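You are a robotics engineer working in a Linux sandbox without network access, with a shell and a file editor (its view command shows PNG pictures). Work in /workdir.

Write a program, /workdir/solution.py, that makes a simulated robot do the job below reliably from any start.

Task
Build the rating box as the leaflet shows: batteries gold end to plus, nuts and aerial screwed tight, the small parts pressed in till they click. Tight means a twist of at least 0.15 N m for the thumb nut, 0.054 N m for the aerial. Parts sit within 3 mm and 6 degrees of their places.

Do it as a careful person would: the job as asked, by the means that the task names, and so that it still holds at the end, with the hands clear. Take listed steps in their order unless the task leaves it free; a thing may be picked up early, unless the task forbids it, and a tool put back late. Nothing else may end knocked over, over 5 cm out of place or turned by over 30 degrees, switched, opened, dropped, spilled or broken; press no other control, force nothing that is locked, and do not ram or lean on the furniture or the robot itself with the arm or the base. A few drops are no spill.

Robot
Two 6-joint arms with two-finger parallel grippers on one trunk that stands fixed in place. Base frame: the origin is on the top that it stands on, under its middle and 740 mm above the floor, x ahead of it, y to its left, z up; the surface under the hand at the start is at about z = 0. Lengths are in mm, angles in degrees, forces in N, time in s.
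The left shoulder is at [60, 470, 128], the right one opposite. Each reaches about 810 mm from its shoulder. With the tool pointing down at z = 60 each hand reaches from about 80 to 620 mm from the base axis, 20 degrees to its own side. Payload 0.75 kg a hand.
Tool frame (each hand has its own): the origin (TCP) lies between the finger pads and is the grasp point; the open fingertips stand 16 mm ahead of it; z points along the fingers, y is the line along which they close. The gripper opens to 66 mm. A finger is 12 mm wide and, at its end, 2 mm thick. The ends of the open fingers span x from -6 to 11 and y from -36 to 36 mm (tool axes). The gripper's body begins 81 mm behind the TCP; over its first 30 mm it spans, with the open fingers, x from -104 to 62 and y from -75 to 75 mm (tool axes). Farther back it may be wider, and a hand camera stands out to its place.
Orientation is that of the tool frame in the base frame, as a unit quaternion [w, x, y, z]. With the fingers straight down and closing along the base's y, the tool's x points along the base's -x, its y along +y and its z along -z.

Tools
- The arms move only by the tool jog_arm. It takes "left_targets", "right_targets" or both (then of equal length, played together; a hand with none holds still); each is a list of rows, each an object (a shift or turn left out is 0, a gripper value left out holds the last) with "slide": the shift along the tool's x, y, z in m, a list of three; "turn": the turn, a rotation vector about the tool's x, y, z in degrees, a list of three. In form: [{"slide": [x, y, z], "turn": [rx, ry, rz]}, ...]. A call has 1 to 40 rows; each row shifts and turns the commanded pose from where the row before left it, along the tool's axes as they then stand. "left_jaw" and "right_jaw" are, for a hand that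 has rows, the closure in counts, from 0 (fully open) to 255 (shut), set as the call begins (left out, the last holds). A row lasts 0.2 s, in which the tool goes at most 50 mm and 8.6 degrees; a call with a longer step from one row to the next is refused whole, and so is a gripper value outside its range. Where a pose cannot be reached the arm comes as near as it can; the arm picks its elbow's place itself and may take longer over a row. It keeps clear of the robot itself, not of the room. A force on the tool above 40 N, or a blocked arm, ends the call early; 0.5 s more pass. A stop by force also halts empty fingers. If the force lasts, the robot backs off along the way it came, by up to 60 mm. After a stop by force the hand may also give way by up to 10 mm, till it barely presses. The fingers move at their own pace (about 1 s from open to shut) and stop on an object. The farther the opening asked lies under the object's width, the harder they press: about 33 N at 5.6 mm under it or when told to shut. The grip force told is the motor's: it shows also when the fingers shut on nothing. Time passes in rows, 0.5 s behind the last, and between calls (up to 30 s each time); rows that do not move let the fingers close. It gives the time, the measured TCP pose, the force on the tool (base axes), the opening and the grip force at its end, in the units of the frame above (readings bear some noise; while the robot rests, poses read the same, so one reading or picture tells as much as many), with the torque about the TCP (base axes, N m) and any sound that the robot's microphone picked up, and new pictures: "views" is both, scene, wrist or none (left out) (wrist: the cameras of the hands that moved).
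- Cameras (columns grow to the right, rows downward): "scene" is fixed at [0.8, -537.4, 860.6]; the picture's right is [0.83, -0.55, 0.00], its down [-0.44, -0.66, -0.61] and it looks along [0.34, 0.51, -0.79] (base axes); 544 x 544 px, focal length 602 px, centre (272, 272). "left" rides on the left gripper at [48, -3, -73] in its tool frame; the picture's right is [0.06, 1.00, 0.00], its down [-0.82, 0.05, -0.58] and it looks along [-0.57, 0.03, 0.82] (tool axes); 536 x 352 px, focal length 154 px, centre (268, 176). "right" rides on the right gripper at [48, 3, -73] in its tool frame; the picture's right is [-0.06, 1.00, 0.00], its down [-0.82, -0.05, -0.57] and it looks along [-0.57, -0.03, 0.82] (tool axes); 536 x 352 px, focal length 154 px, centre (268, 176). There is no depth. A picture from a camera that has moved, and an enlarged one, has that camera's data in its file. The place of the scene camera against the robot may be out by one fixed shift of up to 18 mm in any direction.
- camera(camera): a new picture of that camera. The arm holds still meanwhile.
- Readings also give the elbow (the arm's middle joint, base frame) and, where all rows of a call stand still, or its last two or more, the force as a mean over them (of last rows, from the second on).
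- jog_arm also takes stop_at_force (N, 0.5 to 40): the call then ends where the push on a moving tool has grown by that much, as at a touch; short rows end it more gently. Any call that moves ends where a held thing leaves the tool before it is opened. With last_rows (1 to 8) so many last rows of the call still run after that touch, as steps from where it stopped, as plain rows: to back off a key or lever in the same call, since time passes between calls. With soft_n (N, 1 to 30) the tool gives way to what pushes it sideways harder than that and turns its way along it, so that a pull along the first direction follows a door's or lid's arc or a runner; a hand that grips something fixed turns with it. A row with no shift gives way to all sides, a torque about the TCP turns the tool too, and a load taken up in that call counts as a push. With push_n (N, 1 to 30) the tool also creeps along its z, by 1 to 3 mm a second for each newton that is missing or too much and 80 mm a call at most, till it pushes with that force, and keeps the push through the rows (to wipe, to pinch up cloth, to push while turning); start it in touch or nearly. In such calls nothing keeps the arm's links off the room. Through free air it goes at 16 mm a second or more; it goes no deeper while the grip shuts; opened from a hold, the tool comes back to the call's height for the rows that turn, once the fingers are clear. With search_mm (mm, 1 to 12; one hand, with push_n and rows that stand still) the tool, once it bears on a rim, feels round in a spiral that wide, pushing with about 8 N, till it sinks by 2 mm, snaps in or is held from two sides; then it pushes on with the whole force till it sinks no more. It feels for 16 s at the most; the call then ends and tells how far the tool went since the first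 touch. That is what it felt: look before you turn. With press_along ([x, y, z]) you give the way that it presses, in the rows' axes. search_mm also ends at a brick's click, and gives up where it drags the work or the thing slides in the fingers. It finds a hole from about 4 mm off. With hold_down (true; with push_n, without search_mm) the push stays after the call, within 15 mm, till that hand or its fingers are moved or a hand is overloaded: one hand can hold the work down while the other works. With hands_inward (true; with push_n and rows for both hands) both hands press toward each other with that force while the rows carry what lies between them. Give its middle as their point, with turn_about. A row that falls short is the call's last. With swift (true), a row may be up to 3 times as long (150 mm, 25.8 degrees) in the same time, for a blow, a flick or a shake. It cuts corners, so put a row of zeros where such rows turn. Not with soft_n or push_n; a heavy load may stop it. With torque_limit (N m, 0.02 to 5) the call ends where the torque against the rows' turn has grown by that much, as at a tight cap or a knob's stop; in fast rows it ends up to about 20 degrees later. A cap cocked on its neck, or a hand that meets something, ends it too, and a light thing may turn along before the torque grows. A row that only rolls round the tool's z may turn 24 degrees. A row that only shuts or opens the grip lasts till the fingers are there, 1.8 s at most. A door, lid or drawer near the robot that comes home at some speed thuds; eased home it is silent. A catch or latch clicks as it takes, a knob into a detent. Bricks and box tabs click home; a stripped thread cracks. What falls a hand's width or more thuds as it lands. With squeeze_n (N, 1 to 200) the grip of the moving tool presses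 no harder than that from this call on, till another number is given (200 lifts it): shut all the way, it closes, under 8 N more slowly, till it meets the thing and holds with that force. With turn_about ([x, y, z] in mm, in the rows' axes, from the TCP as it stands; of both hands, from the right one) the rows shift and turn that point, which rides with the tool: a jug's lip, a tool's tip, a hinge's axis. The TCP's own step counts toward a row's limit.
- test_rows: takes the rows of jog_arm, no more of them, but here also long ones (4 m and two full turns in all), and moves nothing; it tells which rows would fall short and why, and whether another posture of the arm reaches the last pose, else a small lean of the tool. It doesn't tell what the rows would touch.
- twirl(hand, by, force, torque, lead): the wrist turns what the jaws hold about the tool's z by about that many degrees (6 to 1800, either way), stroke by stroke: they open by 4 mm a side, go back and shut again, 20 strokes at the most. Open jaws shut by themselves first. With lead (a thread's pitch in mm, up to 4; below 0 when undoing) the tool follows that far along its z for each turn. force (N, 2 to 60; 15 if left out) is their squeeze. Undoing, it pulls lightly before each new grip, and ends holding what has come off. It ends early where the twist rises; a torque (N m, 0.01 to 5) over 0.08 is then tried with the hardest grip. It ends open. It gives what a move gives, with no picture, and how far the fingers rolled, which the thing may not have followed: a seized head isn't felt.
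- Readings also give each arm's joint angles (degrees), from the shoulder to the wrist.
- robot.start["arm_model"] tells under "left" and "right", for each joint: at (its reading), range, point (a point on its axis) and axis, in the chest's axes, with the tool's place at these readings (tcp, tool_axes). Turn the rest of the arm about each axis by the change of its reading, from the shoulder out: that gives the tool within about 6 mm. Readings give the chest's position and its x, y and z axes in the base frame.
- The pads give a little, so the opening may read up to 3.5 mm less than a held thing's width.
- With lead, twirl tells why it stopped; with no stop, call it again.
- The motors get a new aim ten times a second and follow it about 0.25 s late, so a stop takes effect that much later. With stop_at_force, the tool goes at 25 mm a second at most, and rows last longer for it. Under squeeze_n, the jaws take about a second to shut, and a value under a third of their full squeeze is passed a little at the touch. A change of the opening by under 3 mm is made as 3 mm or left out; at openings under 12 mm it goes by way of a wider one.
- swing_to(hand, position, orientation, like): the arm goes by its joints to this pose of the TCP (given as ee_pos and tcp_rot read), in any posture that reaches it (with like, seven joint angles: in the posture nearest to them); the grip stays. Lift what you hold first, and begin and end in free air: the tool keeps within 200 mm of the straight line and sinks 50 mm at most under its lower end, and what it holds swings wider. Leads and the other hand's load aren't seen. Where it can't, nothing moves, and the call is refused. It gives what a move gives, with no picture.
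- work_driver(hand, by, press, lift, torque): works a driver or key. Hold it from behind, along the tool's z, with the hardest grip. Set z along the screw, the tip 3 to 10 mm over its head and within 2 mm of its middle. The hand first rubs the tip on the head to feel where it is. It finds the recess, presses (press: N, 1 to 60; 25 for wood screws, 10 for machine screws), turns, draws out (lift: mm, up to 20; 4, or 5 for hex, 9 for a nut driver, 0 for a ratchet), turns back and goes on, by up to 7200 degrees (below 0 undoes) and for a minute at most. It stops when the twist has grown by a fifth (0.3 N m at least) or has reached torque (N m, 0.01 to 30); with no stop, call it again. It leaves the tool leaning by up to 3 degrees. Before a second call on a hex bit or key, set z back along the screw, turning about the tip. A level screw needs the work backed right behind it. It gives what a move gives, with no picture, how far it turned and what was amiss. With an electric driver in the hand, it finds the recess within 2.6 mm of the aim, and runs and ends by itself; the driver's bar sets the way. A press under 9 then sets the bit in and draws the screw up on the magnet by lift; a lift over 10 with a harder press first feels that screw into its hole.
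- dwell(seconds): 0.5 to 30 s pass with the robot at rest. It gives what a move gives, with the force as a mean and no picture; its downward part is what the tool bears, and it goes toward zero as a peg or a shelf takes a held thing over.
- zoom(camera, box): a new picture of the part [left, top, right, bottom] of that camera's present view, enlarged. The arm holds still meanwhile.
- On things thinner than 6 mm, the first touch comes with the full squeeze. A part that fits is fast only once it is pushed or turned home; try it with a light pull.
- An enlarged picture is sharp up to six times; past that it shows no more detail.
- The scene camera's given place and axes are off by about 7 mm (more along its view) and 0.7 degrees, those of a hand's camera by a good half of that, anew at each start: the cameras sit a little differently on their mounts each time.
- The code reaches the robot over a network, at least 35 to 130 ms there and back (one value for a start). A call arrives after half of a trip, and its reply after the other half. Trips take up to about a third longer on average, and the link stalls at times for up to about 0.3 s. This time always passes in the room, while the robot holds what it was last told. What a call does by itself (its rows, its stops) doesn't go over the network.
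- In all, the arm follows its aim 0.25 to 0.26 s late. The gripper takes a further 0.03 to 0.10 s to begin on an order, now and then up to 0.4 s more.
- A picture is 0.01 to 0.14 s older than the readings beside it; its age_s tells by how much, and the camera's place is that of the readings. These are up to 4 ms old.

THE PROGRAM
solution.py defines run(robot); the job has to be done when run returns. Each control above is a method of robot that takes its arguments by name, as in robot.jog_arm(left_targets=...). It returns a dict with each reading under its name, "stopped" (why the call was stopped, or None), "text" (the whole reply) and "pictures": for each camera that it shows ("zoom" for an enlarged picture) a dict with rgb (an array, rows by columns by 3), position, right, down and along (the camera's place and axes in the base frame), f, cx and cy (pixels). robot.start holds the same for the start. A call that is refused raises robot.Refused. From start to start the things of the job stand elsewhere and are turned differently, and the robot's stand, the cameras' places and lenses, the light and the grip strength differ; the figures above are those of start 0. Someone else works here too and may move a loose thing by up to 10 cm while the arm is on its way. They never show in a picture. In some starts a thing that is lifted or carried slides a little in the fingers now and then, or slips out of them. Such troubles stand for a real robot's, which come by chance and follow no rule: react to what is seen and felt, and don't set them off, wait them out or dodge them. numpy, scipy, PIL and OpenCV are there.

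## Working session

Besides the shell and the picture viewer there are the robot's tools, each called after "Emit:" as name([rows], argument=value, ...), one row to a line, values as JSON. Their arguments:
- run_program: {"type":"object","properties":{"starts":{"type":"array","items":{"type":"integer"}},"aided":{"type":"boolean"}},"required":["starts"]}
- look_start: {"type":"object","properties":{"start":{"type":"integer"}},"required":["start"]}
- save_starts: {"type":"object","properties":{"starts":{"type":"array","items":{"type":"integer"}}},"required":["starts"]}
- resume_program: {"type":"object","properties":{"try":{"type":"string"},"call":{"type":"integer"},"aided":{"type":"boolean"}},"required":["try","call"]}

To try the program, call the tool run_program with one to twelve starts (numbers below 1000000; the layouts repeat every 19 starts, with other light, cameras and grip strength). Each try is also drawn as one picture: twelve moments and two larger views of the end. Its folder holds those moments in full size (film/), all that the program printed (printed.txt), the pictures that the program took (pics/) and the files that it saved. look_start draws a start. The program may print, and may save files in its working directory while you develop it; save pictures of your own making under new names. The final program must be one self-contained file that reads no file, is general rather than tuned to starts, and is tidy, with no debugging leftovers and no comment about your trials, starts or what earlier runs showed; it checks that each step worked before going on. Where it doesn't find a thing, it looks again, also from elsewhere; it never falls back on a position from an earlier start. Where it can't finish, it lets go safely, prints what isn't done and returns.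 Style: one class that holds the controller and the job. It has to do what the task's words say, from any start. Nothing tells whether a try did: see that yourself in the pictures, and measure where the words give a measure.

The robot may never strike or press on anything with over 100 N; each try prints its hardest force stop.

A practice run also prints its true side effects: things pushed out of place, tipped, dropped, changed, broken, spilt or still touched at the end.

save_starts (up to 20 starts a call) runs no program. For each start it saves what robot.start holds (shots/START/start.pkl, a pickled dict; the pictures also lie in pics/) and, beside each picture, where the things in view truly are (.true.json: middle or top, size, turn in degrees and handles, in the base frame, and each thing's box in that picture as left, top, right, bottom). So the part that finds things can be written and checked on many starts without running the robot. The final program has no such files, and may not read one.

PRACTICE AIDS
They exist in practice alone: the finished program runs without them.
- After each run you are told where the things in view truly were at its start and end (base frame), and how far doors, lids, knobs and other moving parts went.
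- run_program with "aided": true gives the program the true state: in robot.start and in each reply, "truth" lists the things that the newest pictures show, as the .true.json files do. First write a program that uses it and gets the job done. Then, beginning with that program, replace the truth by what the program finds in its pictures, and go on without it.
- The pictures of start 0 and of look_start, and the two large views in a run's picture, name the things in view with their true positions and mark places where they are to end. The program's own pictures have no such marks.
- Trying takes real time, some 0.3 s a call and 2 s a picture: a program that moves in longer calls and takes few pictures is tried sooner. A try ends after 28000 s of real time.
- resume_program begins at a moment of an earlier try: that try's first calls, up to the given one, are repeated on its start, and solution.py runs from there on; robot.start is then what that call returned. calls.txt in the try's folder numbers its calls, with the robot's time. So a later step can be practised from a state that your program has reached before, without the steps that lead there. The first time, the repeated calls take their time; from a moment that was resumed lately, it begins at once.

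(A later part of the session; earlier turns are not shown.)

```bash
cd /workdir && cat src/c_vision.py src/d_class.py
```

```text
# ---------------------------------------------------------------- pictures

COLOURS = ("any", "dark", "pale", "metal", "red", "orange", "yellow", "brass", "green", "blue", "wood")
TABLE_X, TABLE_Y = (-70.0, 760.0), (-570.0, 570.0)  # where things are looked for


def ramp(values, none, full):
    return np.clip((values - none) / (full - none), 0, 1)


def colour_maps(rgb, free, shaded):
    """How well each pixel fits each colour, judged against the wood of the table; shaded says that the hand is close above."""
    hue, saturation, value = cv2.split(cv2.cvtColor(rgb / 255, cv2.COLOR_RGB2HSV))
    woody = free & (np.abs(hue - 33) < 13) & (saturation > 0.4) & (value > 0.18)
    wood_hue, wood_value = 33.0, 0.55
    if woody.mean() > 0.03:
        wood_hue, wood_value = np.median(hue[woody]), np.median(value[woody])
    tint, light = wrap(hue - wood_hue), value / wood_value

    def band(low, high, soft):
        return ramp(tint, low - soft, low) * ramp(tint, high + soft, high)

    lit = ramp(light, 0.12, 0.25)
    grey = ramp(saturation, 0.45, 0.3)
    vivid = ramp(saturation, 0.62, 0.75) * lit
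    maps = {
        "any": np.full_like(hue, 0.8),
        "dark": np.maximum(ramp(light, 0.5, 0.33), grey * ramp(light, 0.85, 0.6)),
        "pale": grey * ramp(light, 0.45, 0.7),
        "metal": np.maximum(grey * ramp(light, 0.3, 0.5), 0.4),
        "red": band(-45, -22, 6) * ramp(saturation, 0.4, 0.6) * lit,
        "orange": band(-16, -7 + 3 * shaded, 4) * vivid * ramp(light * (1 + shaded), 0.5, 0.8),
        "yellow": band(8, 22, 4) * vivid * ramp(light * (1 + shaded), 0.7, 1.1),
        "brass": band(7, 22, 4) * vivid,
        "green": band(70, 140, 20) * ramp(saturation, 0.25, 0.45) * lit,
        "blue": ramp(np.abs(wrap(hue - 228)), 45, 25) * ramp(saturation, 0.3, 0.5),
        "wood": band(-5, 9, 4) * ramp(saturation, 0.22, 0.35) * ramp(light, 0.3, 0.45),
    }
    return np.array([maps[name] for name in COLOURS], np.float32)


def project(picture, points):
    """Columns and rows of points in the base frame; far outside for those behind the camera."""
    local = carry(inverse(picture.camera), points)
    depth = np.where(local[..., 2:] > 5, local[..., 2:], 1e-3)
    return local[..., :2] / depth * picture.focus + picture.centre


def rays_through(picture, pixels):
    """Directions in the base frame, one mm of depth long."""
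    return np.column_stack([(pixels - picture.centre) / picture.focus, np.ones(len(pixels))]) @ picture.camera[:3, :3].T


def pixel_at(image, pixels):
    """Row and column of the nearest pixels, and whether they lie in the picture."""
    height, width = image.shape[-2:]
    columns, rows = np.moveaxis(np.rint(np.clip(pixels, -9, 9999)).astype(int), -1, 0)
    inside = (columns > 1) & (columns < width - 2) & (rows > 1) & (rows < height - 2)
    return rows * inside, columns * inside, inside


def in_view(picture, points):
    rows, columns, inside = pixel_at(picture.free, project(picture, points))
    return inside & picture.free[rows, columns]


def blot(mask, picture, points, margin):
    """Clears the mask where the hull of these points shows."""
    hull = cv2.convexHull(np.clip(project(picture, points), -3e4, 3e4).astype(np.int32))
    layer = cv2.fillConvexPoly(np.zeros(mask.shape, np.uint8), hull, 1)
    mask &= cv2.polylines(layer, [hull], True, 1, max(1, int(2 * margin))) == 0


def displaced(placed, change):
    """A pose shifted, and turned about its own origin, along the axes of its parent."""
    out = placed.copy()
    out[:3, 3] += change[:3]
    out[:3, :3] = rotation(change[3:]) @ placed[:3, :3]
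    return out


def pattern_of(shape, hit, solid, points):
    """Sample points with the colours to expect there, from a grid of rays cast at a shape.

    A fringe of rays that missed is kept too, with the colour index -1.
    """
    fringe = cv2.dilate(hit.astype(np.uint8), np.ones((5, 5))).astype(bool) & ~hit
    colours = np.where(hit, np.array([COLOURS.index(part.colour) for part in shape])[solid], -1)
    keep = (hit | fringe) & (colours != 0)
    points, colours = points[keep], colours[keep]
    chosen = np.concatenate([np.flatnonzero(colours == colour)[::1 + (colours == colour).sum() // 110]
                             for colour in np.unique(colours)])
    counts = np.bincount(colours + 1)[colours[chosen] + 1]
    weights = counts ** 0.35 / np.bincount(colours[chosen] + 1)[colours[chosen] + 1]
    return SimpleNamespace(points=points[chosen], colours=colours[chosen], weights=weights / weights.sum())


def pattern_from_above(shape, rest):
    """The pattern of a shape that lies in this pose, as seen from straight above."""
    box = carry(rest, corners(*bounds(shape)))
    step = max(np.sqrt(np.ptp(box[:, 0]) * np.ptp(box[:, 1])) / 60, 1.6)
    low, high = box.min(0) - 3 * step, box.max(0) + 3 * step
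    xs, ys = np.mgrid[low[0]:high[0]:step, low[1]:high[1]:step]
    origins = np.column_stack([xs.ravel(), ys.ravel(), np.full(xs.size, 500.0)])
    depth, solid = first_hit(shape, carry(inverse(rest), origins), np.tile(-rest[2, :3], (xs.size, 1)))
    hit = np.isfinite(depth).reshape(xs.shape)
    heights = np.where(hit, 500 - depth.reshape(xs.shape), 0).astype(np.float32)
    heights = np.where(hit, heights, cv2.dilate(heights, np.ones((5, 5))))
    return pattern_of(shape, hit, solid.reshape(xs.shape), np.dstack([xs, ys, heights]))


def pattern_in(picture, shape, placed):
    """The pattern of a shape as this picture would show it, or None if it is out of view."""
    box = project(picture, carry(placed, corners(*bounds(shape))))
    size = np.array(picture.free.shape[::-1])
    low, high = np.maximum(box.min(0), -0.1 * size), np.minimum(box.max(0), 1.1 * size)
    if (high - low < 3).any():
        return None
    step = max(math.sqrt(np.prod(high - low)) / (24 if len(shape) < 4 else 70), 1.0)
    columns, rows = np.mgrid[low[0] - 3 * step:high[0] + 3 * step:step, low[1] - 3 * step:high[1] + 3 * step:step]
    rays = rays_through(picture, np.column_stack([columns.ravel(), rows.ravel()]))
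    eye = picture.camera[:3, 3]
    depth, solid = first_hit(shape, carry(inverse(placed), eye), rays @ placed[:3, :3])
    hit = np.isfinite(depth).reshape(rows.shape)
    if hit.sum() < 12:
        return None
    depth = np.where(hit, depth.reshape(rows.shape), 0).astype(np.float32)
    depth = np.where(hit, depth, cv2.dilate(depth, np.ones((5, 5))))
    return pattern_of(shape, hit, solid.reshape(rows.shape), eye + rays.reshape(*rows.shape, 3) * depth[..., None])


def likeness(picture, pattern, points, surround):
    """How well the picture shows the pattern at each of these sets of points, from 0 to 1."""
    rows, columns, inside = pixel_at(picture.free, project(picture, points))
    fits = np.where(pattern.colours < 0, surround[rows, columns], picture.colours[pattern.colours, rows, columns])
    return np.where(inside & picture.free[rows, columns], fits, 0.5) @ pattern.weights


def root_of(spread):
    values, vectors = np.linalg.eigh(spread)
    return vectors * np.sqrt(np.maximum(values, 0))


def likeness_after(picture, pattern, origin, changes, surround):
    turns = Rotation.from_rotvec(changes[:, 3:], degrees=True).as_matrix()
    return likeness(picture, pattern, (pattern.points - origin) @ turns.transpose(0, 2, 1) + origin + changes[:, None, :3], surround)


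def best_change(picture, pattern, origin, spread, surround, chance):
    """The likeliest displacement of a pattern within a covariance, by narrowing down random draws."""
    scale = root_of(spread)
    middle, width = np.zeros(6), 1.2 * np.eye(6)
    for count in (500, 250, 200, 150, 100):
        draws = np.clip(np.vstack([middle, middle + chance.standard_normal((count, 6)) @ width.T]), -3.2, 3.2)
        scores = likeness_after(picture, pattern, origin, draws @ scale.T, surround)
        best = np.argsort(0.002 * (draws ** 2).sum(1) - scores)[:16]
        middle = draws[best[0]]
        width = np.linalg.cholesky(0.9 * np.cov(draws[best].T) + 0.06 * width @ width.T)
    return scale @ middle, scores[best[0]]


def edge_offsets(picture, points, directions, reach):
    """For points on edges: the image normals, and how far along them and how clear the edge is."""
    pixels = project(picture, points)
    tangents = project(picture, points + 0.01 * directions) - pixels
    tangents /= np.linalg.norm(tangents, axis=1, keepdims=True) + 1e-12
    normals = tangents[:, ::-1] * (1, -1)
    steps = np.arange(-math.ceil(reach) - 1, math.ceil(reach) + 1.1, 0.5)
    profile = 0
    for aside in (-1.3, 0.0, 1.3):
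        at = (pixels[:, None] + steps[:, None] * normals[:, None] + aside * tangents[:, None]).astype(np.float32)
        profile = profile + cv2.remap(picture.rgb, at[..., 0], at[..., 1], cv2.INTER_LINEAR, None, cv2.BORDER_REPLICATE) / 3
    slope = np.linalg.norm(profile[:, 2:] - profile[:, :-2], axis=2)
    strength = (slope / np.sqrt(profile[:, 1:-1].mean(2) + 12))[:, 1:-1]
    peaks = (slope[:, 1:-1] >= slope[:, :-2]) & (slope[:, 1:-1] > slope[:, 2:])
    merit = peaks * np.sqrt(ramp(strength, 0.25, 2.5)) * np.exp(-0.5 * (steps[2:-2] / (0.8 * reach)) ** 2)
    each, best = np.arange(len(points)), merit.argmax(1)
    before, top, after = (slope[each, best + shift] for shift in range(3))
    offsets = steps[best + 2] + np.clip(0.25 * (before - after) / np.minimum(before - 2 * top + after, -1e-6), -0.3, 0.3)
    return normals, offsets, ramp(strength[each, best], 0.3, 0.9) * peaks[each, best]


def fit_edges(picture, edges, origin, spread, change, reaches):
    """Refines a displacement about an origin, searching ever nearer round the edges (as outline gives them).

    The result holds the displacement, what the edges tell about it in information form,
    and the share that fits, in which short edges count for more than their length.
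    """
    for reach in reaches:
        moved = displaced(pose(*origin), change)
        points = carry(moved, edges[:, :3] - origin)
        normals, offsets, clearness = edge_offsets(picture, points, edges[:, 3:6] @ moved[:3, :3].T, reach)
        clearness *= in_view(picture, points)
        local = carry(inverse(picture.camera), points)
        pull = np.column_stack([normals, -(normals * local[:, :2]).sum(1) / local[:, 2]])
        pull = (pull * picture.focus / local[:, 2:]) @ picture.camera[:3, :3].T
        effects = np.hstack([pull, np.radians(np.cross(points - moved[:3, 3], pull))])
        wanted = offsets + effects @ change
        noise = max(0.6, reach / 3.5)
        for _ in range(3):
            weights = clearness / (noise ** 2 + (wanted - effects @ change) ** 2)
            certainty, evidence = effects.T @ (weights[:, None] * effects), effects.T @ (weights * wanted)
            change = spread @ np.linalg.solve(np.eye(6) + certainty @ spread, evidence)
    numbers = edges[:, 6].astype(int)
    fits = np.minimum(2 * clearness, 1) * ramp(np.abs(wanted - effects @ change), 1.8, 0.6)
    share = np.average(fits, weights=(np.bincount(numbers)[numbers] + 10) ** -0.5)
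    return SimpleNamespace(change=change, certainty=certainty, evidence=evidence, share=share, extent=np.ptp(points, axis=0).max())


def placed_edges(placed, edges):
    return np.column_stack([carry(placed, edges[:, :3]), edges[:, 3:6] @ placed[:3, :3].T, edges[:, 6]])


def table_guesses(picture, kind, rest, allowed, surround):
    """The poses on the table at which the picture is most like this thing, lying as in rest."""
    pattern = pattern_from_above(SHAPES[kind], rest)
    own = pattern.points[pattern.colours >= 0]
    width, length = np.sort(np.ptp(own[:, :2], axis=0))
    step = np.clip(width / 5, 3.0, 16.0)
    spins = kind in ROUND and abs(rest[2, 2]) > 0.99
    yaw_step = 360.0 if spins else math.degrees(2 * step / length)
    middle = own.mean(0)
    cells = np.mgrid[TABLE_X[0]:TABLE_X[1]:step, TABLE_Y[0]:TABLE_Y[1]:step, 0:1].reshape(3, -1).T
    rows, columns, inside = pixel_at(allowed, project(picture, cells + (0, 0, middle[2])))
    reach = max(7, int(picture.focus * (16 / picture.camera[2, 3] - 0.025)))
    coloured = cv2.dilate(picture.colours[COLOURS.index(OWN_COLOUR[kind])] * allowed, np.ones((reach, reach)))
    cells = cells[inside & allowed[rows, columns] & (coloured[rows, columns] > 0.5)]
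    if not len(cells):
        return []
    yaws = np.arange(0, 360, yaw_step)
    turned = [(pattern.points - middle * (1, 1, 0)) @ rotation((0, 0, yaw)).T for yaw in yaws]
    scores = np.array([likeness(picture, pattern, cells[:, None] + points, surround) for points in turned])
    guesses = []
    while len(guesses) < 4 and scores.max() > 0.55:
        yaw, cell = np.unravel_index(scores.argmax(), scores.shape)
        guesses.append(pose(*cells[cell], rz=yaws[yaw]) @ pose(*-middle[:2]) @ rest)
        near = np.linalg.norm(cells - cells[cell], axis=1) < max(0.8 * width, 0.3 * length)
        scores[np.ix_(np.abs(wrap(yaws - yaws[yaw])) < 50, near)] = 0
    return [(guess, (0.6 * step, 0.6 * step, 0, 0, 0, 0 if spins else 0.6 * yaw_step)) for guess in guesses]


# ---------------------------------------------------------------- the room as a map of heights

GRID_ORIGIN, GRID_STEP, GRID_SIZE = np.array([-200.0, -760.0]), 2.0, (560, 760)
GAPS = (0, 2, 4, 8, 14, 24)  # the sideways clearances that are told apart


def cells_of(points):
    """The indices of the map's cells under these points."""
    cells = np.rint((points[..., :2] - GRID_ORIGIN) / GRID_STEP).astype(int)
    return tuple(np.moveaxis(np.clip(cells, 0, np.array(GRID_SIZE) - 1), -1, 0))


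def grid_points():
    xs, ys = np.indices(GRID_SIZE) * GRID_STEP + GRID_ORIGIN[:, None, None]
    return np.dstack([xs, ys, np.zeros(GRID_SIZE)])


def widened(layer, radius):
    return cv2.dilate(layer, cv2.getStructuringElement(cv2.MORPH_ELLIPSE, (2 * round(radius / GRID_STEP) + 1,) * 2))


def height_map(bodies):
    """The height of the topmost of these (shape, pose) over each cell."""
    heights = np.zeros(GRID_SIZE, np.float32)
    points = grid_points() + (0, 0, 1000)
    for shape, placed in bodies:
        window = tuple(slice(index.min(), index.max() + 1) for index in cells_of(carry(placed, corners(*bounds(shape)))))
        origins = carry(inverse(placed), points[window].reshape(-1, 3))
        depth = first_hit(shape, origins, np.tile(-placed[2, :3], (len(origins), 1)))[0]
        heights[window] = np.maximum(heights[window], 1000 - depth.reshape(heights[window].shape))
    return heights


def clearance(room, clouds, margins):
    """The widest of GAPS that each cloud of points keeps from the room; -1 where it runs into it."""
    cells = cells_of(clouds)
    levels = sum(((clouds[..., 2] - margins) > layer[cells]).all(-1).astype(int) for layer in room)
    return np.array((-1,) + GAPS)[levels]


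def leaflet_foot(covered):
    """The pose of the leaflet's lower edge, from a map with 1 for paper and -1 for bare table; None if there is none."""
    probes = np.mgrid[-28:100:8, -244:245:12].reshape(2, -1).T
    inside = (probes[:, 0] > 0) & (np.abs(probes[:, 1]) < 210)
< truncated lines 288-322 >
...es = [(SHAPES["mast"], pose())] + [(SHAPES["arm base"], pose(*at[:2])) for at in SHOULDER.values()]
        self.clutter = np.ones(GRID_SIZE, bool)
        self.rehearsal = None
        self.clicked = False

    def new_slot(self, deviations):
        first = len(self.covariance)
        self.covariance = block_diag(self.covariance, np.diag(np.square(deviations)))
        return slice(first, len(self.covariance))

    def new_thing(self, kind):
        return SimpleNamespace(kind=kind, shape=SHAPES[kind], parent=None, pose=None, slot=self.new_slot(np.zeros(6)),
                               last_place=np.array([300.0, 0.0, 0.0]), cover=[], fitted=False)

    def new_arm(self, hand):
        start = self.robot.start
        q = read_joints(hand, start)
        mount = inverse(tool_at(hand, q)) @ camera_pose(start["pictures"][hand])
        return SimpleNamespace(
            q=q, aim=q - SAG * weight_torques(hand, q), lead=np.zeros(6), opening=start[hand + "_opening"],
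            force=np.zeros(3), load=None, errors=np.zeros(21), given_mount=mount, seen_at=q,
            focus=start["pictures"][hand]["f"], size=np.array(start["pictures"][hand]["rgb"].shape[1::-1]),
            slot=self.new_slot(np.concatenate([JOINT_ERROR, JOINT_PLAY, JOINT_GIVE, BASE_ERROR])),
            camera=SimpleNamespace(parent=hand, pose=mount, slot=self.new_slot(MOUNT_ERROR)))

    # ------------------------------------------------------------ the estimate

    def bend(self, hand, q):
        """How far the joints truly are from these readings."""
        errors = self.arms[hand].errors
        return errors[:6] + errors[6:12] + errors[12:18] * weight_torques(hand, q)

    def locate(self, frame):
        """The true pose of a hand, camera or thing, and how it moves with each estimated error."""
        effects = np.zeros((6, len(self.covariance)))
        if frame is None:
            return np.eye(4), effects
        if isinstance(frame, str):
            arm = self.arms[frame]
            q = arm.q + self.bend(frame, arm.q)
            joints = joint_effects(frame, q)
            effects[:, arm.slot] = np.hstack([joints, joints, joints * weight_torques(frame, arm.q), np.eye(6, 3)])
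            return shifted(tool_at(frame, q), *arm.errors[18:]), effects
        parent, effects = self.locate(frame.parent)
        placed = parent @ frame.pose
        effects = levered(effects, placed[:3, 3] - parent[:3, 3])
        effects[:, frame.slot] += np.kron(np.eye(2), parent[:3, :3])
        return placed, effects

    def where(self, frame):
        return self.locate(frame)[0]

    def holder(self, thing):
        return thing.parent if isinstance(thing.parent, str) else None

    def root(self, thing):
        """The thing at the bottom of the assembly that this one belongs to."""
        return thing if thing.parent is None or self.holder(thing) else self.root(thing.parent)

    def known(self):
        return [thing for thing in self.things if self.root(thing).pose is not None]

    def put(self, thing, parent, placed, deviations):
        """Starts a new estimate of a thing's pose in its parent's frame."""
        thing.parent, thing.pose = parent, placed
        self.covariance[thing.slot] = 0
        self.covariance[:, thing.slot] = 0
        self.loosen(thing, deviations)

    def loosen(self, thing, deviations):
        self.covariance[thing.slot, thing.slot] += np.diag(np.square(deviations))

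    def rattle(self, hand, kept):
        """Forgets all but this share of where the joints lie within their play."""
        arm = self.arms[hand]
        play = slice(arm.slot.start + 6, arm.slot.start + 12)
        arm.errors[6:12] *= kept
        self.covariance[play] *= kept
        self.covariance[:, play] *= kept
        self.covariance[play, play] += np.diag((1 - kept ** 2) * JOINT_PLAY ** 2)

    def snapshot(self):
        frames = self.known() + [arm.camera for arm in self.arms.values()]
        return self.covariance.copy(), [(frame, frame.pose) for frame in frames], [arm.errors.copy() for arm in self.arms.values()]

    def restore(self, snapshot):
        self.covariance, frames, errors = snapshot
        for frame, placed in frames:
            if frame.pose is not None:
                frame.pose = placed
        for arm, each in zip(self.arms.values(), errors):
            arm.errors = each

    def against_camera(self, picture, frame):
        """A frame's pose, and its movement relative to the picture's camera for each estimated error."""
        picture.camera, camera_effects = self.locate(self.arms[picture.hand].camera)
        placed, effects = self.locate(frame)
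        return placed, effects - levered(camera_effects, placed[:3, 3] - picture.camera[:3, 3])

    def absorb(self, effects, fit, floor, final=True):
        """Takes an edge fit into the estimate; floor is the covariance that no fit gets below."""
        damping = np.linalg.inv(np.eye(6) + fit.certainty @ floor)
        certainty, evidence = damping @ fit.certainty, damping @ fit.evidence
        shared = self.covariance @ effects.T
        gain = shared @ np.linalg.inv(np.eye(6) + certainty @ effects @ shared)
        change = gain @ evidence
        for arm in self.arms.values():
            arm.errors += change[arm.slot]
        for frame in self.known() + [arm.camera for arm in self.arms.values()]:
            frame.pose = displaced(frame.pose, change[frame.slot])
        if final:
            covariance = self.covariance - gain @ certainty @ shared.T
            self.covariance = (covariance + covariance.T) / 2

    # ------------------------------------------------------------ seeing

    def develop(self, hand, shot):
        """Turns a hand camera's shot into a picture to measure in."""
        arm = self.arms[hand]
        self.rattle(hand, math.exp(-norm(arm.q - arm.seen_at) / 150 - 0.002))
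        arm.seen_at = arm.q
        rgb = cv2.GaussianBlur(shot["rgb"].astype(np.float32), (0, 0), 0.8)
        picture = SimpleNamespace(hand=hand, rgb=rgb, focus=shot["f"], centre=np.array([shot["cx"], shot["cy"]]) - 0.5,
                                  q=arm.q, camera=arm.camera.pose, free=np.ones(rgb.shape[:2], bool))
        for side in (-1, 1):
            blot(picture.free, picture, finger_slices(arm.opening, side, (16, -44)), 1 + picture.focus / 150)
            blot(picture.free, picture, finger_root(arm.opening, side), 4)
        picture.camera = self.where(arm.camera)
        picture.colours = colour_maps(rgb, picture.free, picture.camera[2, 3] < 250)
        return picture

    def measure_mount(self, pictures):
        """Finds where a camera sits on its hand, from pictures of the fingers at different openings."""
        camera = self.arms[pictures[0][0].hand].camera
        shifts = np.mgrid[-14:14.1:1.4, -11.2:11.3:1.4, -16.8:16.9:1.4].reshape(3, -1).T
        contrast = 0
        for picture, opening in pictures:
            picture.camera, picture.free[:] = camera.pose, True
            lines = finger_edges(opening)[::2]
            normals = edge_offsets(picture, lines[:, :3], lines[:, 3:6], 1)[0]
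            normals *= np.sign(((project(picture, lines[:, :3]) - project(picture, finger_core(lines, opening))) * normals)
                               .sum(1, keepdims=True))
            pixels = project(picture, lines[:, :3] - shifts[:, None])
            light = np.log(picture.rgb.mean(2) + 10)
            outside, inside = (light[pixel_at(light, pixels + 4 * way * normals)[:2]] for way in (1, -1))
            contrast = contrast + np.clip(outside - inside, -0.5, 0.5).mean(1)
        self.put(camera, camera.parent, shifted(camera.pose, *shifts[contrast.argmax()]), MOUNT_ERROR)
        for reach, (picture, opening) in [(5, pictures[0]), (5, pictures[1])] * 2 + [(2, each) for each in pictures]:
            tool, effects = self.against_camera(picture, picture.hand)
            fit = fit_edges(picture, placed_edges(tool, finger_edges(opening)), tool[:3, 3],
                            effects @ self.covariance @ effects.T, np.zeros(6), np.linspace(reach, 1.8, 4))
            self.absorb(effects, fit, np.diag(np.square([0.08, 0.08, 0.08, 0.15, 0.15, 0.15])), final=reach == 2)
        return fit.share > 0.6

    def blocked(self, picture, points, thing, placed):
        """Which of these points on a thing in this pose lie behind another thing, or behind the other hand's fingers."""
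        eye = picture.camera[:3, 3]
        covered = np.zeros(len(points), bool)
        pixels = project(picture, points)
        for shape, at in [(other.shape, self.where(other)) for other in self.known() if other is not thing] + [(thing.cover, placed)]:
            if shape:
                box = project(picture, carry(at, corners(*bounds(shape))))
                if (box.max(0) > pixels.min(0)).all() and (box.min(0) < pixels.max(0)).all():
                    covered |= hidden(shape, carry(inverse(at), points), carry(inverse(at), eye))
        return covered

    def surround(self, picture, kind):
        own = picture.colours[COLOURS.index(OWN_COLOUR[kind])]
        return np.maximum(picture.colours[-1], 0.7) * (1 - own)

    def edges_of(self, picture, thing, placed, change):
        """The edges of a thing that the picture would show after this displacement, at its pose before it."""
        moved = displaced(placed, change)
        eye = picture.camera[:3, 3]
        edges = outline(thing.shape, carry(inverse(moved), eye), min(4.0 * norm(placed[:3, 3] - eye) / picture.focus, 3.0))
        edges = edges[in_view(picture, carry(moved, edges[:, :3]))]
        if len(edges):
            edges = edges[~self.blocked(picture, carry(moved, edges[:, :3]), thing, moved)]
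        return placed_edges(placed, edges)

    def match(self, picture, thing, placed, spread, tries, least):
        """Looks for a thing near a pose, by its colours and then its edges.

        Gives None if less than this share of it is in view, and else the best fit, with a score for its colours.
        """
        pattern = pattern_in(picture, thing.shape, placed)
        if pattern is None:
            return None
        clear = ~self.blocked(picture, pattern.points, thing, placed)
        if pattern.weights[clear & in_view(picture, pattern.points)].sum() < least:
            return None
        pattern = SimpleNamespace(points=pattern.points[clear], colours=pattern.colours[clear],
                                  weights=pattern.weights[clear] / pattern.weights[clear].sum())
        own = thing.parent == picture.hand
        origin, surround, chance = placed[:3, 3], self.surround(picture, thing.kind), np.random.default_rng(0)
        reach = np.clip(2.0 * picture.focus / norm(origin - picture.camera[:3, 3]), 3, 10)
        scale = root_of(spread)
        best = SimpleNamespace(merit=-1.0, score=0.0, share=0.0)
        for attempt in range(tries):
            if attempt % 4 == 0:
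                start, score = best_change(picture, pattern, origin, spread, surround, chance)
                edges = self.edges_of(picture, thing, placed, start)
            else:
                start = (attempt > 1) * (best.change + scale @ chance.normal(0, 0.4, 6))
            if (score < 0.56 and not own) or len(edges) < 12:
                return best
            fit = fit_edges(picture, edges, origin, spread, start, np.linspace(reach * (1 - attempt % 2 / 2) + 0.5, 1.8, 5))
            points = carry(displaced(placed, fit.change) @ inverse(placed), pattern.points)
            fit.seen = pattern.weights @ in_view(picture, points)
            fit.score = 0.5 + (likeness(picture, pattern, points, surround) - 0.5) / max(fit.seen, 0.3)
            fit.merit = fit.score + fit.share - 0.004 * norm(np.linalg.pinv(scale, 1e-4) @ fit.change) ** 2
            best = max(best, fit, key=lambda each: each.merit)
        edges = self.edges_of(picture, thing, placed, best.change)
        if len(edges) >= 12:
            vars(best).update(vars(fit_edges(picture, edges, origin, spread, best.change, (2.5, 1.8, 1.8))))
        return best

    def track(self, picture, thing, least=0.3):
        """Measures a thing that should be in the picture. Gives True, False, or None if too little of it shows."""
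        before = self.snapshot()
        for last in (False, True):
            placed, effects = self.against_camera(picture, thing)
            fit = self.match(picture, thing, placed, effects @ self.covariance @ effects.T, 16, least)
            if fit is None or fit.share < 0.42 or (fit.score < 0.6 and not (thing.parent == picture.hand and fit.share > 0.6)):
                self.restore(before)
                return fit and False
            sight = placed[:3, 3] - picture.camera[:3, 3]
            floor = np.diag(np.square([0.12] * 3 + [math.degrees(0.35 / fit.extent) + 0.03] * 3))
            floor[:3, :3] += np.outer(sight, sight) * (0.5 * norm(sight) / picture.focus / fit.extent + (0.15 if thing.cover else 0.006)) ** 2
            final = last or (norm(fit.change[:3]) < 5 and norm(fit.change[3:]) < 2)
            self.absorb(effects, fit, floor, final)
            if final:
                picture.camera = self.where(self.arms[picture.hand].camera)
                return True

    def open_table(self, picture, but=None):
        """The pixels that neither the robot nor a known thing covers."""
        allowed = picture.free.copy()
        for shape, placed in self.fixtures + [(thing.shape, self.where(thing)) for thing in self.known() if thing is not but]:
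            for solid in shape[:2]:
                top = min(solid.high[2], max(picture.camera[2, 3] - 120, 60))
                blot(allowed, picture, carry(placed, rim_points(solid, top)), 0)
        return allowed

    def spot(self, picture, thing, rests, allowed, tries=1):
        """Where on the table the picture may show this thing: (score, pose), the best first."""
        found = []
        for rest in rests:
            for guess, deviations in table_guesses(picture, thing.kind, rest, allowed, self.surround(picture, thing.kind)):
                self.put(thing, None, guess, (300, 300, 0, 0, 0, 0))
                effects = self.against_camera(picture, thing)[1]
                spread = effects @ self.covariance @ effects.T
                sideways = np.eye(6)[[0, 1, 5]]
                spread -= spread @ sideways.T @ np.linalg.solve(sideways @ spread @ sideways.T + 1e-3 * np.eye(3), sideways @ spread)
                spread += np.diag(np.square(deviations))
                fit = self.match(picture, thing, guess, spread, tries, 0.35)
                if fit is not None and fit.score > 0.6:
                    flat = displaced(guess, fit.change * (1, 1, 0, 0, 0, 1))
                    edges = 0.3 if tries == 1 else 0.6
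                    found.append((((1 - edges) * fit.score + edges * fit.share) * (0.9 + 0.1 * fit.seen), flat))
                thing.pose = None
        return sorted(found, key=lambda each: -each[0])
```

```bash
cd /workdir && tail -n 22 src/c_vision.py; head -n 22 src/d_class.py; cat src/e_motion.py src/f_survey.py
```

```text
        depth = first_hit(shape, origins, np.tile(-placed[2, :3], (len(origins), 1)))[0]
        heights[window] = np.maximum(heights[window], 1000 - depth.reshape(heights[window].shape))
    return heights


def clearance(room, clouds, margins):
    """The widest of GAPS that each cloud of points keeps from the room; -1 where it runs into it."""
    cells = cells_of(clouds)
    levels = sum(((clouds[..., 2] - margins) > layer[cells]).all(-1).astype(int) for layer in room)
    return np.array((-1,) + GAPS)[levels]


def leaflet_foot(covered):
    """The pose of the leaflet's lower edge, from a map with 1 for paper and -1 for bare table; None if there is none."""
    probes = np.mgrid[-28:100:8, -244:245:12].reshape(2, -1).T
    inside = (probes[:, 0] > 0) & (np.abs(probes[:, 1]) < 210)
    weights = np.where(inside, 1 / inside.sum(), -1 / (~inside).sum())
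    places = np.mgrid[250:680:6, -400:401:10].reshape(2, -1).T
    yaws = np.arange(-24, 25, 3)
    scores = np.array([covered[cells_of(places[:, None] + probes @ rotation((0, 0, yaw))[:2, :2].T)] @ weights for yaw in yaws])
    yaw, place = np.unravel_index(scores.argmax(), scores.shape)
    return pose(*places[place], rz=yaws[yaw]) if scores.max() > 0.9 else None


# ---------------------------------------------------------------- the controller and the job

JOINT_ERROR = (0.4, 0.4, 0.4, 2.5, 2.5, 2.5)
JOINT_PLAY = np.array([0.08, 0.12, 0.12, 0.6, 0.6, 0.4])
JOINT_GIVE = (0.0, 0.08, 0.12, 1.2, 1.2, 0.0)
BASE_ERROR = (4.0, 4.0, 2.5)
MOUNT_ERROR = (3.5, 3.0, 4.5, 0.3, 0.3, 0.3)
STANDOFF = 42.0  # above a grip, where the hand stops to look
JAW_SLACK = 12.0
STOPOVER_COST = 4.0
FINGER_BOX = [134, 100, 402, 276]
OVERVIEW_BOX = [148, 0, 388, 158]
VIEWS = (  # x, y to the hand's own side, yaw, pitch; the second round looks behind the tall things
    ((250, 120, 0, 0), (310, 120, 0, -25), (310, 370, 0, -25), (250, 370, 0, 0), (190, 300, 0, 10), (160, 120, 0, 10)),
    ((400, 330, -90, -10), (420, 200, -90, -25), (420, 400, -45, -20), (280, 250, -90, -10), (180, 230, -90, -10), (230, 330, 90, 0)))


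class RatingBox:
    """Keeps one joint estimate of the arms' errors and the things' poses, and does the job with it."""


    # ------------------------------------------------------------ moving

    def take_in(self, reply):
        for hand, arm in self.arms.items():
            arm.q, arm.opening = read_joints(hand, reply), reply[hand + "_opening"]
            arm.force = np.array(reply[hand + "_wrist_force"])
        self.clicked |= "snap" in str(reply.get("heard"))
        for arm in self.arms.values():
            thing = arm.load
            if thing is not None and arm.opening < 3:
                self.lose(thing)
                raise RuntimeError(f"the {thing.kind} slipped out of the fingers")
        return reply

    def joints_for(self, hand, tool, near=None):
        """The readings at which the tool truly has this pose."""
        q = joints_at(hand, shifted(tool, *-self.arms[hand].errors[18:]), near)
        if q is None:
            raise RuntimeError("a pose is out of reach")
        return q - self.bend(hand, q)

    def anchor(self, hand, trust=1.0):
        """Reckons from the readings what the arm is being told, when it touches nothing."""
        arm = self.arms[hand]
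        arm.aim = arm.aim + trust * (arm.q - SAG * weight_torques(hand, arm.q) + FRICTION * arm.lead - arm.aim)

    def aims_along(self, hand, path):
        """What to tell the joints so that, despite weight and friction, they pass these readings."""
        arm = self.arms[hand]
        aims = []
        for before, q in zip([arm.q] + path, path):
            arm.lead = np.clip(arm.lead + (q - before) / 0.25, -1, 1)
            aims.append(q - SAG * weight_torques(hand, q) + FRICTION * arm.lead)
        return aims

    def send(self, hand, aims, pace=45.0, rest=1, opening=None, **options):
        """Commands an arm through these aims, at so many mm a row."""
        arm = self.arms[hand]
        rows = []
        for aim in aims:
            rows += rows_between(hand, arm.aim, aim, pace)
            arm.aim = aim
        rows += [{}] * rest
        if opening is not None:
            options[hand + "_jaw"] = int(np.clip(255 * (1 - opening / FULL_OPENING), 0, 255))
        for first in range(0, len(rows), 40):
            reply = self.take_in(self.robot.jog_arm(**{hand + "_targets": rows[first:first + 40]}, **options))
            if reply["stopped"]:
                break
        return reply

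    def drift(self, hand, aims, trust=1.0, **options):
        """Commands an arm through these aims in free air."""
        reply = self.send(hand, aims, **options)
        self.anchor(hand, trust)
        if reply["stopped"]:
            raise RuntimeError(f"the {hand} arm was stopped: {reply['stopped']}")

    def glide(self, hand, path, **options):
        """Moves through free air along these readings."""
        self.drift(hand, self.aims_along(hand, path), **options)

    def line_to(self, hand, tool):
        """Readings along a straight way to a pose."""
        start = self.where(hand)
        change = np.concatenate([tool[:3, 3] - start[:3, 3], turn_of(tool[:3, :3] @ start[:3, :3].T)])
        count = 1 + int(norm(change[:3]) / 25 + norm(change[3:]) / 8)
        return [self.joints_for(hand, displaced(start, change * (step + 1) / count), self.arms[hand].q) for step in range(count)]

    def rise(self, hand, by, **options):
        goal = shifted(self.where(hand), z=by)
        for _ in range(3):
            self.glide(hand, self.line_to(hand, goal), **options)
            if (goal - self.where(hand))[2, 3] < 4 + by / 8:
                return

    def set_jaws(self, hand, opening, **options):
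        return self.send(hand, [], opening=opening, **options)

    def settle(self, hand, tool, within=0.9, reach=10.0, **options):
        """Comes down onto a pose from above, again and again till it is there. A turn counts as it does at this reach."""
        arm = self.arms[hand]
        for attempt in range(14):
            goal, above = (self.joints_for(hand, shifted(tool, z=lift), arm.q) for lift in (0, 10))
            arm.lead = np.clip((goal - above) / 0.25, -1, 1)
            top, end = (q - SAG * weight_torques(hand, q) for q in (above, goal))
            shake = [top - FRICTION * (arm.lead - swing * (1 - np.abs(arm.lead))) for swing in (2.2, 2.2, -1.6, -1.6, 1.05, 1.05)]
            self.drift(hand, shake + [end + FRICTION * arm.lead], trust=0.7 if attempt else 1.0, pace=8, **options)
            now = self.where(hand)
            miss = np.append((now - tool)[:3, 3] * (1, 1, 0.3), math.radians(turn_of(now @ inverse(tool))[2]) * reach)
            if norm(miss) < within * (1 + attempt / 12):
                return

    def bearing(self, hand, force):
        """What the joints have to be told for the tool to press down with this force where it stands."""
        arm = self.arms[hand]
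        levers = np.degrees(joint_effects(hand, arm.q)[2]) / 1000
        return arm.q - SAG * weight_torques(hand, arm.q) + FRICTION * arm.lead - GIVE * levers * force

    def press(self, hand, force, rows=8, **options):
        """Pushes down with this force. Before a firm push the joints are told how far they will give, so that it bears straight."""
        arm = self.arms[hand]
        aims = [self.bearing(hand, force)] if force > 10 else []
        down = -tool_at(hand, (aims + [arm.aim])[0])[2, :3]
        reply = self.send(hand, aims, pace=3, rest=rows, push_n=force, press_along=down.tolist(), **options)
        told, felt = arm.aim, self.bearing(hand, max(arm.force[2], 0))
        crept = shifted(tool_at(hand, told), z=(tool_at(hand, felt) - tool_at(hand, told))[2, 3])
        arm.aim = felt if reply["stopped"] else joints_at(hand, crept, told)
        return reply

    def relax(self, hand):
        """Aims the arm at where it stands, so that it presses on nothing and stays there when friction stops holding it."""
        self.arms[hand].lead = np.zeros(6)
        self.send(hand, [self.bearing(hand, 0)], pace=10)

    def room(self, but=()):
        """Height maps of all that stands on the table, widened by each of GAPS."""
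        standing = [thing for thing in self.known() if not self.holder(thing) and all(thing is not each for each in but)]
        heights = height_map(self.fixtures + [(thing.shape, self.where(thing)) for thing in standing])
        return [widened(heights, gap) for gap in GAPS]

    def body(self, opening, load=None, grip=None):
        """Points on a hand and what it holds, in the tool's frame, and the headroom that each needs."""
        points = gripper_points(opening)
        margins = 0.1 * (FINGERTIP - points[:, 2])
        if load is not None:
            low, high = bounds(load.shape)
            held = np.mgrid[tuple(slice(one, two, (2 + int((two - one) / 12)) * 1j) for one, two in zip(low, high))]
            points = np.vstack([points, carry(grip, held.reshape(3, -1).T)])
        return points, np.concatenate([margins, np.zeros(len(points) - len(margins))])

    def travel(self, hand, tool, **options):
        """Goes to a pose in free air, over whatever stands in between."""
        arm = self.arms[hand]
        goal = self.joints_for(hand, tool)
        room = self.room()
        points, margins = self.body(arm.opening, arm.load, arm.load and arm.load.pose)

        def gap(one, two, headroom):
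            steps = np.linspace(one, two, 3 + int(np.abs(two - one).max() / 1.5))
            clouds = np.array([carry(shifted(tool_at(hand, q + self.bend(hand, q)), *arm.errors[18:]), points) for q in steps])
            return clearance(room, clouds, margins + headroom).min()

        ways = []
        for back, fold in ((0, 0), (4, 0), (8, 0), (14, 3), (20, 8), (28, 20), (36, 36)):
            ends = [np.clip(q + (0, -back, fold, 0, back - fold, 0), JOINT_LOW, JOINT_HIGH) for q in (arm.q, goal)]
            merit = min(gap(*ends, 22), 14 + 5 * min(gap(arm.q, ends[0], 0), gap(ends[1], goal, 0), 2))
            ways.append((merit - 0.05 * back, ends + [goal] if back else [goal]))
            if merit == GAPS[-1]:
                break
        self.glide(hand, max(ways, key=lambda way: way[0])[1], **options)

    def park(self, hand):
        side = SIDE[hand]
        goal = pointing_down(230, side * 430, 250)
        if norm((self.where(hand) - goal)[:3, 3]) > 40:
            self.travel(hand, goal)

    # ------------------------------------------------------------ looking round

    def shoot(self, hand, box=None):
        reply = self.robot.zoom(camera=hand, box=box) if box else self.robot.camera(camera=hand)
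        return self.develop(hand, next(iter(reply["pictures"].values())))

    def look_at(self, hand, points, margin=8.0, zoom=3.0):
        """An enlarged picture that holds these points with so many mm round them."""
        arm = self.arms[hand]
        whole = SimpleNamespace(camera=self.where(arm.camera), focus=arm.focus, centre=arm.size / 2)
        pixels = np.clip(project(whole, np.vstack([points + shift for shift in corners((-margin,) * 3, (margin,) * 3)])), 0, arm.size)
        size = arm.size * np.clip((np.ptp(pixels, axis=0) / arm.size).max(), 1 / zoom, 1)
        corner = np.clip((pixels.min(0) + pixels.max(0) - size) / 2, 0, arm.size - size)
        return self.shoot(hand, np.rint([*corner, *(corner + size)]).astype(int).tolist())

    def calibrate(self, hand):
        """Measures where the hand's camera sits, over a plain part of the table."""
        arm = self.arms[hand]
        for x, y, yaw in ((200, 400, 0), (300, 420, -60), (280, 280, 50)):
            self.travel(hand, pointing_down(x, SIDE[hand] * y, 260, SIDE[hand] * yaw))
            pictures = []
            for opening in (10, FULL_OPENING):
                self.set_jaws(hand, opening, rest=3)
                pictures.append((self.shoot(hand, FINGER_BOX), arm.opening))
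            arm.camera.pose = arm.given_mount
            if self.measure_mount(pictures):
                return
        raise RuntimeError(f"the {hand} camera does not show the fingers clearly")

    def overview(self, hand, x, y, yaw, pitch):
        """Takes a picture from high up and measures the large things in it."""
        self.travel(hand, pointing_down(x, SIDE[hand] * y, 270, SIDE[hand] * yaw, pitch))
        picture = self.shoot(hand, OVERVIEW_BOX)
        self.take_stock(picture, (self.chassis, self.hood))
        return picture

    def take_stock(self, picture, things):
        for thing in things:
            if thing.pose is None:
                found = self.spot(picture, thing, laid_out(thing.kind), self.open_table(picture))
                if found and found[0][0] > 0.76:
                    self.put(thing, None, found[0][1], on_table(thing.kind, 30, 5))
            if thing.pose is not None:
                self.track(picture, thing)

    def recalled(self, pictures):
        """Goes through earlier pictures, with the estimate put back to the posture in which each was taken."""
        for picture in pictures:
            arm = self.arms[picture.hand]
            now, arm.q = arm.q, picture.q
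            self.rattle(picture.hand, 0)
            picture.camera = self.where(arm.camera)
            yield picture
            arm.q = now
            self.rattle(picture.hand, 0)

    def sort_out(self, pictures, wanted, rests):
        """Gives each wanted thing the place at which the pictures, taken together, show it best."""
        sightings = []
        for picture in self.recalled(pictures):
            picture.allowed = self.open_table(picture)
            for kind, thing in {thing.kind: thing for thing in wanted}.items():
                sightings += [(kind, *each, picture) for each in self.spot(picture, thing, rests(kind), picture.allowed)]
        ranked = []
        for kind, score, placed, _ in sightings:
            centre = middle_of(SHAPES[kind], placed)
            scores = []
            for picture in pictures:
                near = [each[1] for each in sightings if each[0] == kind and each[3] is picture
                        and norm(middle_of(SHAPES[kind], each[2]) - centre) < 24]
                rows, columns, inside = pixel_at(picture.allowed, project(picture, centre + corners((-12, -12, 0), (12, 12, 0))))
                if near or (inside & picture.allowed[rows, columns]).all():
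                    scores.append(max(near, default=0.55))
            ranked.append((0.5 * score + 0.5 * np.mean(scores), kind, placed, centre))
        for score, kind, placed, centre in sorted(ranked, key=lambda each: -each[0]):
            thing = next((each for each in wanted if each.kind == kind and each.pose is None), None)
            taken = any(distance_to(other.shape, carry(inverse(self.where(other)), centre[None]))[0] < 16 for other in self.known())
            if thing is not None and score > 0.7 and not taken:
                self.put(thing, None, placed, on_table(kind, 8, 5))
        for picture in self.recalled(pictures):
            for thing in wanted:
                if thing.pose is not None:
                    self.track(picture, thing, 0.7)

    def map_table(self, pictures):
        """Notes where the table is not plain, and finds the leaflet by the part of it that it covers."""
        points = grid_points()
        plain, bare, paper = np.zeros((3, *GRID_SIZE), bool)
        for picture in self.recalled(pictures):
            allowed = self.open_table(picture)
            rough = cv2.morphologyEx(np.log(picture.rgb.mean(2) + 10), cv2.MORPH_GRADIENT, np.ones((5, 5))) > 0.14
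            rows, columns, inside = pixel_at(allowed, project(picture, points))
            wood, pale = (inside & (allowed & (picture.colours[COLOURS.index(name)] > 0.3))[rows, columns] for name in ("wood", "pale"))
            plain |= widened((~wood | rough[rows, columns]).astype(np.uint8), 6) == 0
            bare |= wood
            paper |= pale
        self.clutter = ~plain & (widened(height_map([(self.hood.shape, self.hood.pose)]), 24) == 0)
        foot = leaflet_foot(np.where(bare, -1.0, paper))
        if foot is not None:
            self.fixtures.append((SHAPES["leaflet"], foot @ pose(ry=-LEAFLET_LEAN)))

    def survey(self):
        """Finds all the things on the table."""
        pictures = []
        mapped = False
        for views in VIEWS:
            for hand in SIDE:
                pictures += [self.overview(hand, *view) for view in views]
                self.park(hand)
            if self.chassis.pose is None or self.hood.pose is None:
                continue
            if not mapped:
                self.map_table(pictures)
                mapped = True
            self.sort_out(pictures, [thing for thing in self.things if thing.pose is None], laid_out)
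            if len(self.known()) == len(self.things):
                return

    def lose(self, thing):
        """Forgets where a thing is, but for the place at which to begin looking for it."""
        thing.last_place = self.where(thing)[:3, 3]
        for arm in self.arms.values():
            if arm.load is thing:
                arm.load = None
        thing.parent = thing.pose = None

    def examine(self, thing):
        """Finds out from near by how a thing lies. Gives whether it is there at all."""
        centre = middle_of(thing.shape, thing.pose)
        room, body = self.room(), self.body(FULL_OPENING)
        views = [(hand, pointing_down(*centre, yaw, pitch) @ pose(x=-12, z=-60)) for hand in SIDE for yaw in range(0, 360, 30) for pitch in PITCHES[:6]]
        hand, tool = min(views, key=lambda view: self.strain(*view, room, body))
        self.lose(thing)
        self.park(OTHER[hand])
        self.travel(hand, tool, opening=FULL_OPENING)
        picture = self.look_at(hand, centre[None], 15 + np.ptp(bounds(thing.shape), axis=0).max() / 2)
        found = self.spot(picture, thing, any_rest(thing.kind), self.open_table(picture), 8)
        if found and found[0][0] > 0.7:
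            self.put(thing, None, found[0][1], (8, 8, 0.7, 1.5, 1.5, 5))
            if self.track(picture, thing):
                return True
        thing.pose = None
        return False

    def find(self, thing):
        """Looks for a thing all over the table, first where it last was."""
        def distance(choice):
            hand, (x, y, yaw, pitch) = choice
            middle = carry(pointing_down(x, SIDE[hand] * y, 0, SIDE[hand] * yaw), (5 * pitch - 30, 0, 0))
            return norm((middle - thing.last_place)[:2]) + abs(yaw)

        choices = sorted(((hand, view) for hand in SIDE for views in VIEWS for view in views), key=distance)
        pictures = []
        for first in range(0, len(choices), 3):
            for hand, view in choices[first:first + 3]:
                self.park(OTHER[hand])
                pictures.append(self.overview(hand, *view))
            if thing.pose is None:
                self.sort_out(pictures[-6:], [thing], any_rest)
            if thing.pose is not None and (thing.kind in ("chassis", "hood") or self.examine(thing)):
                return
        raise RuntimeError(f"the {thing.kind} is nowhere to be seen")
```

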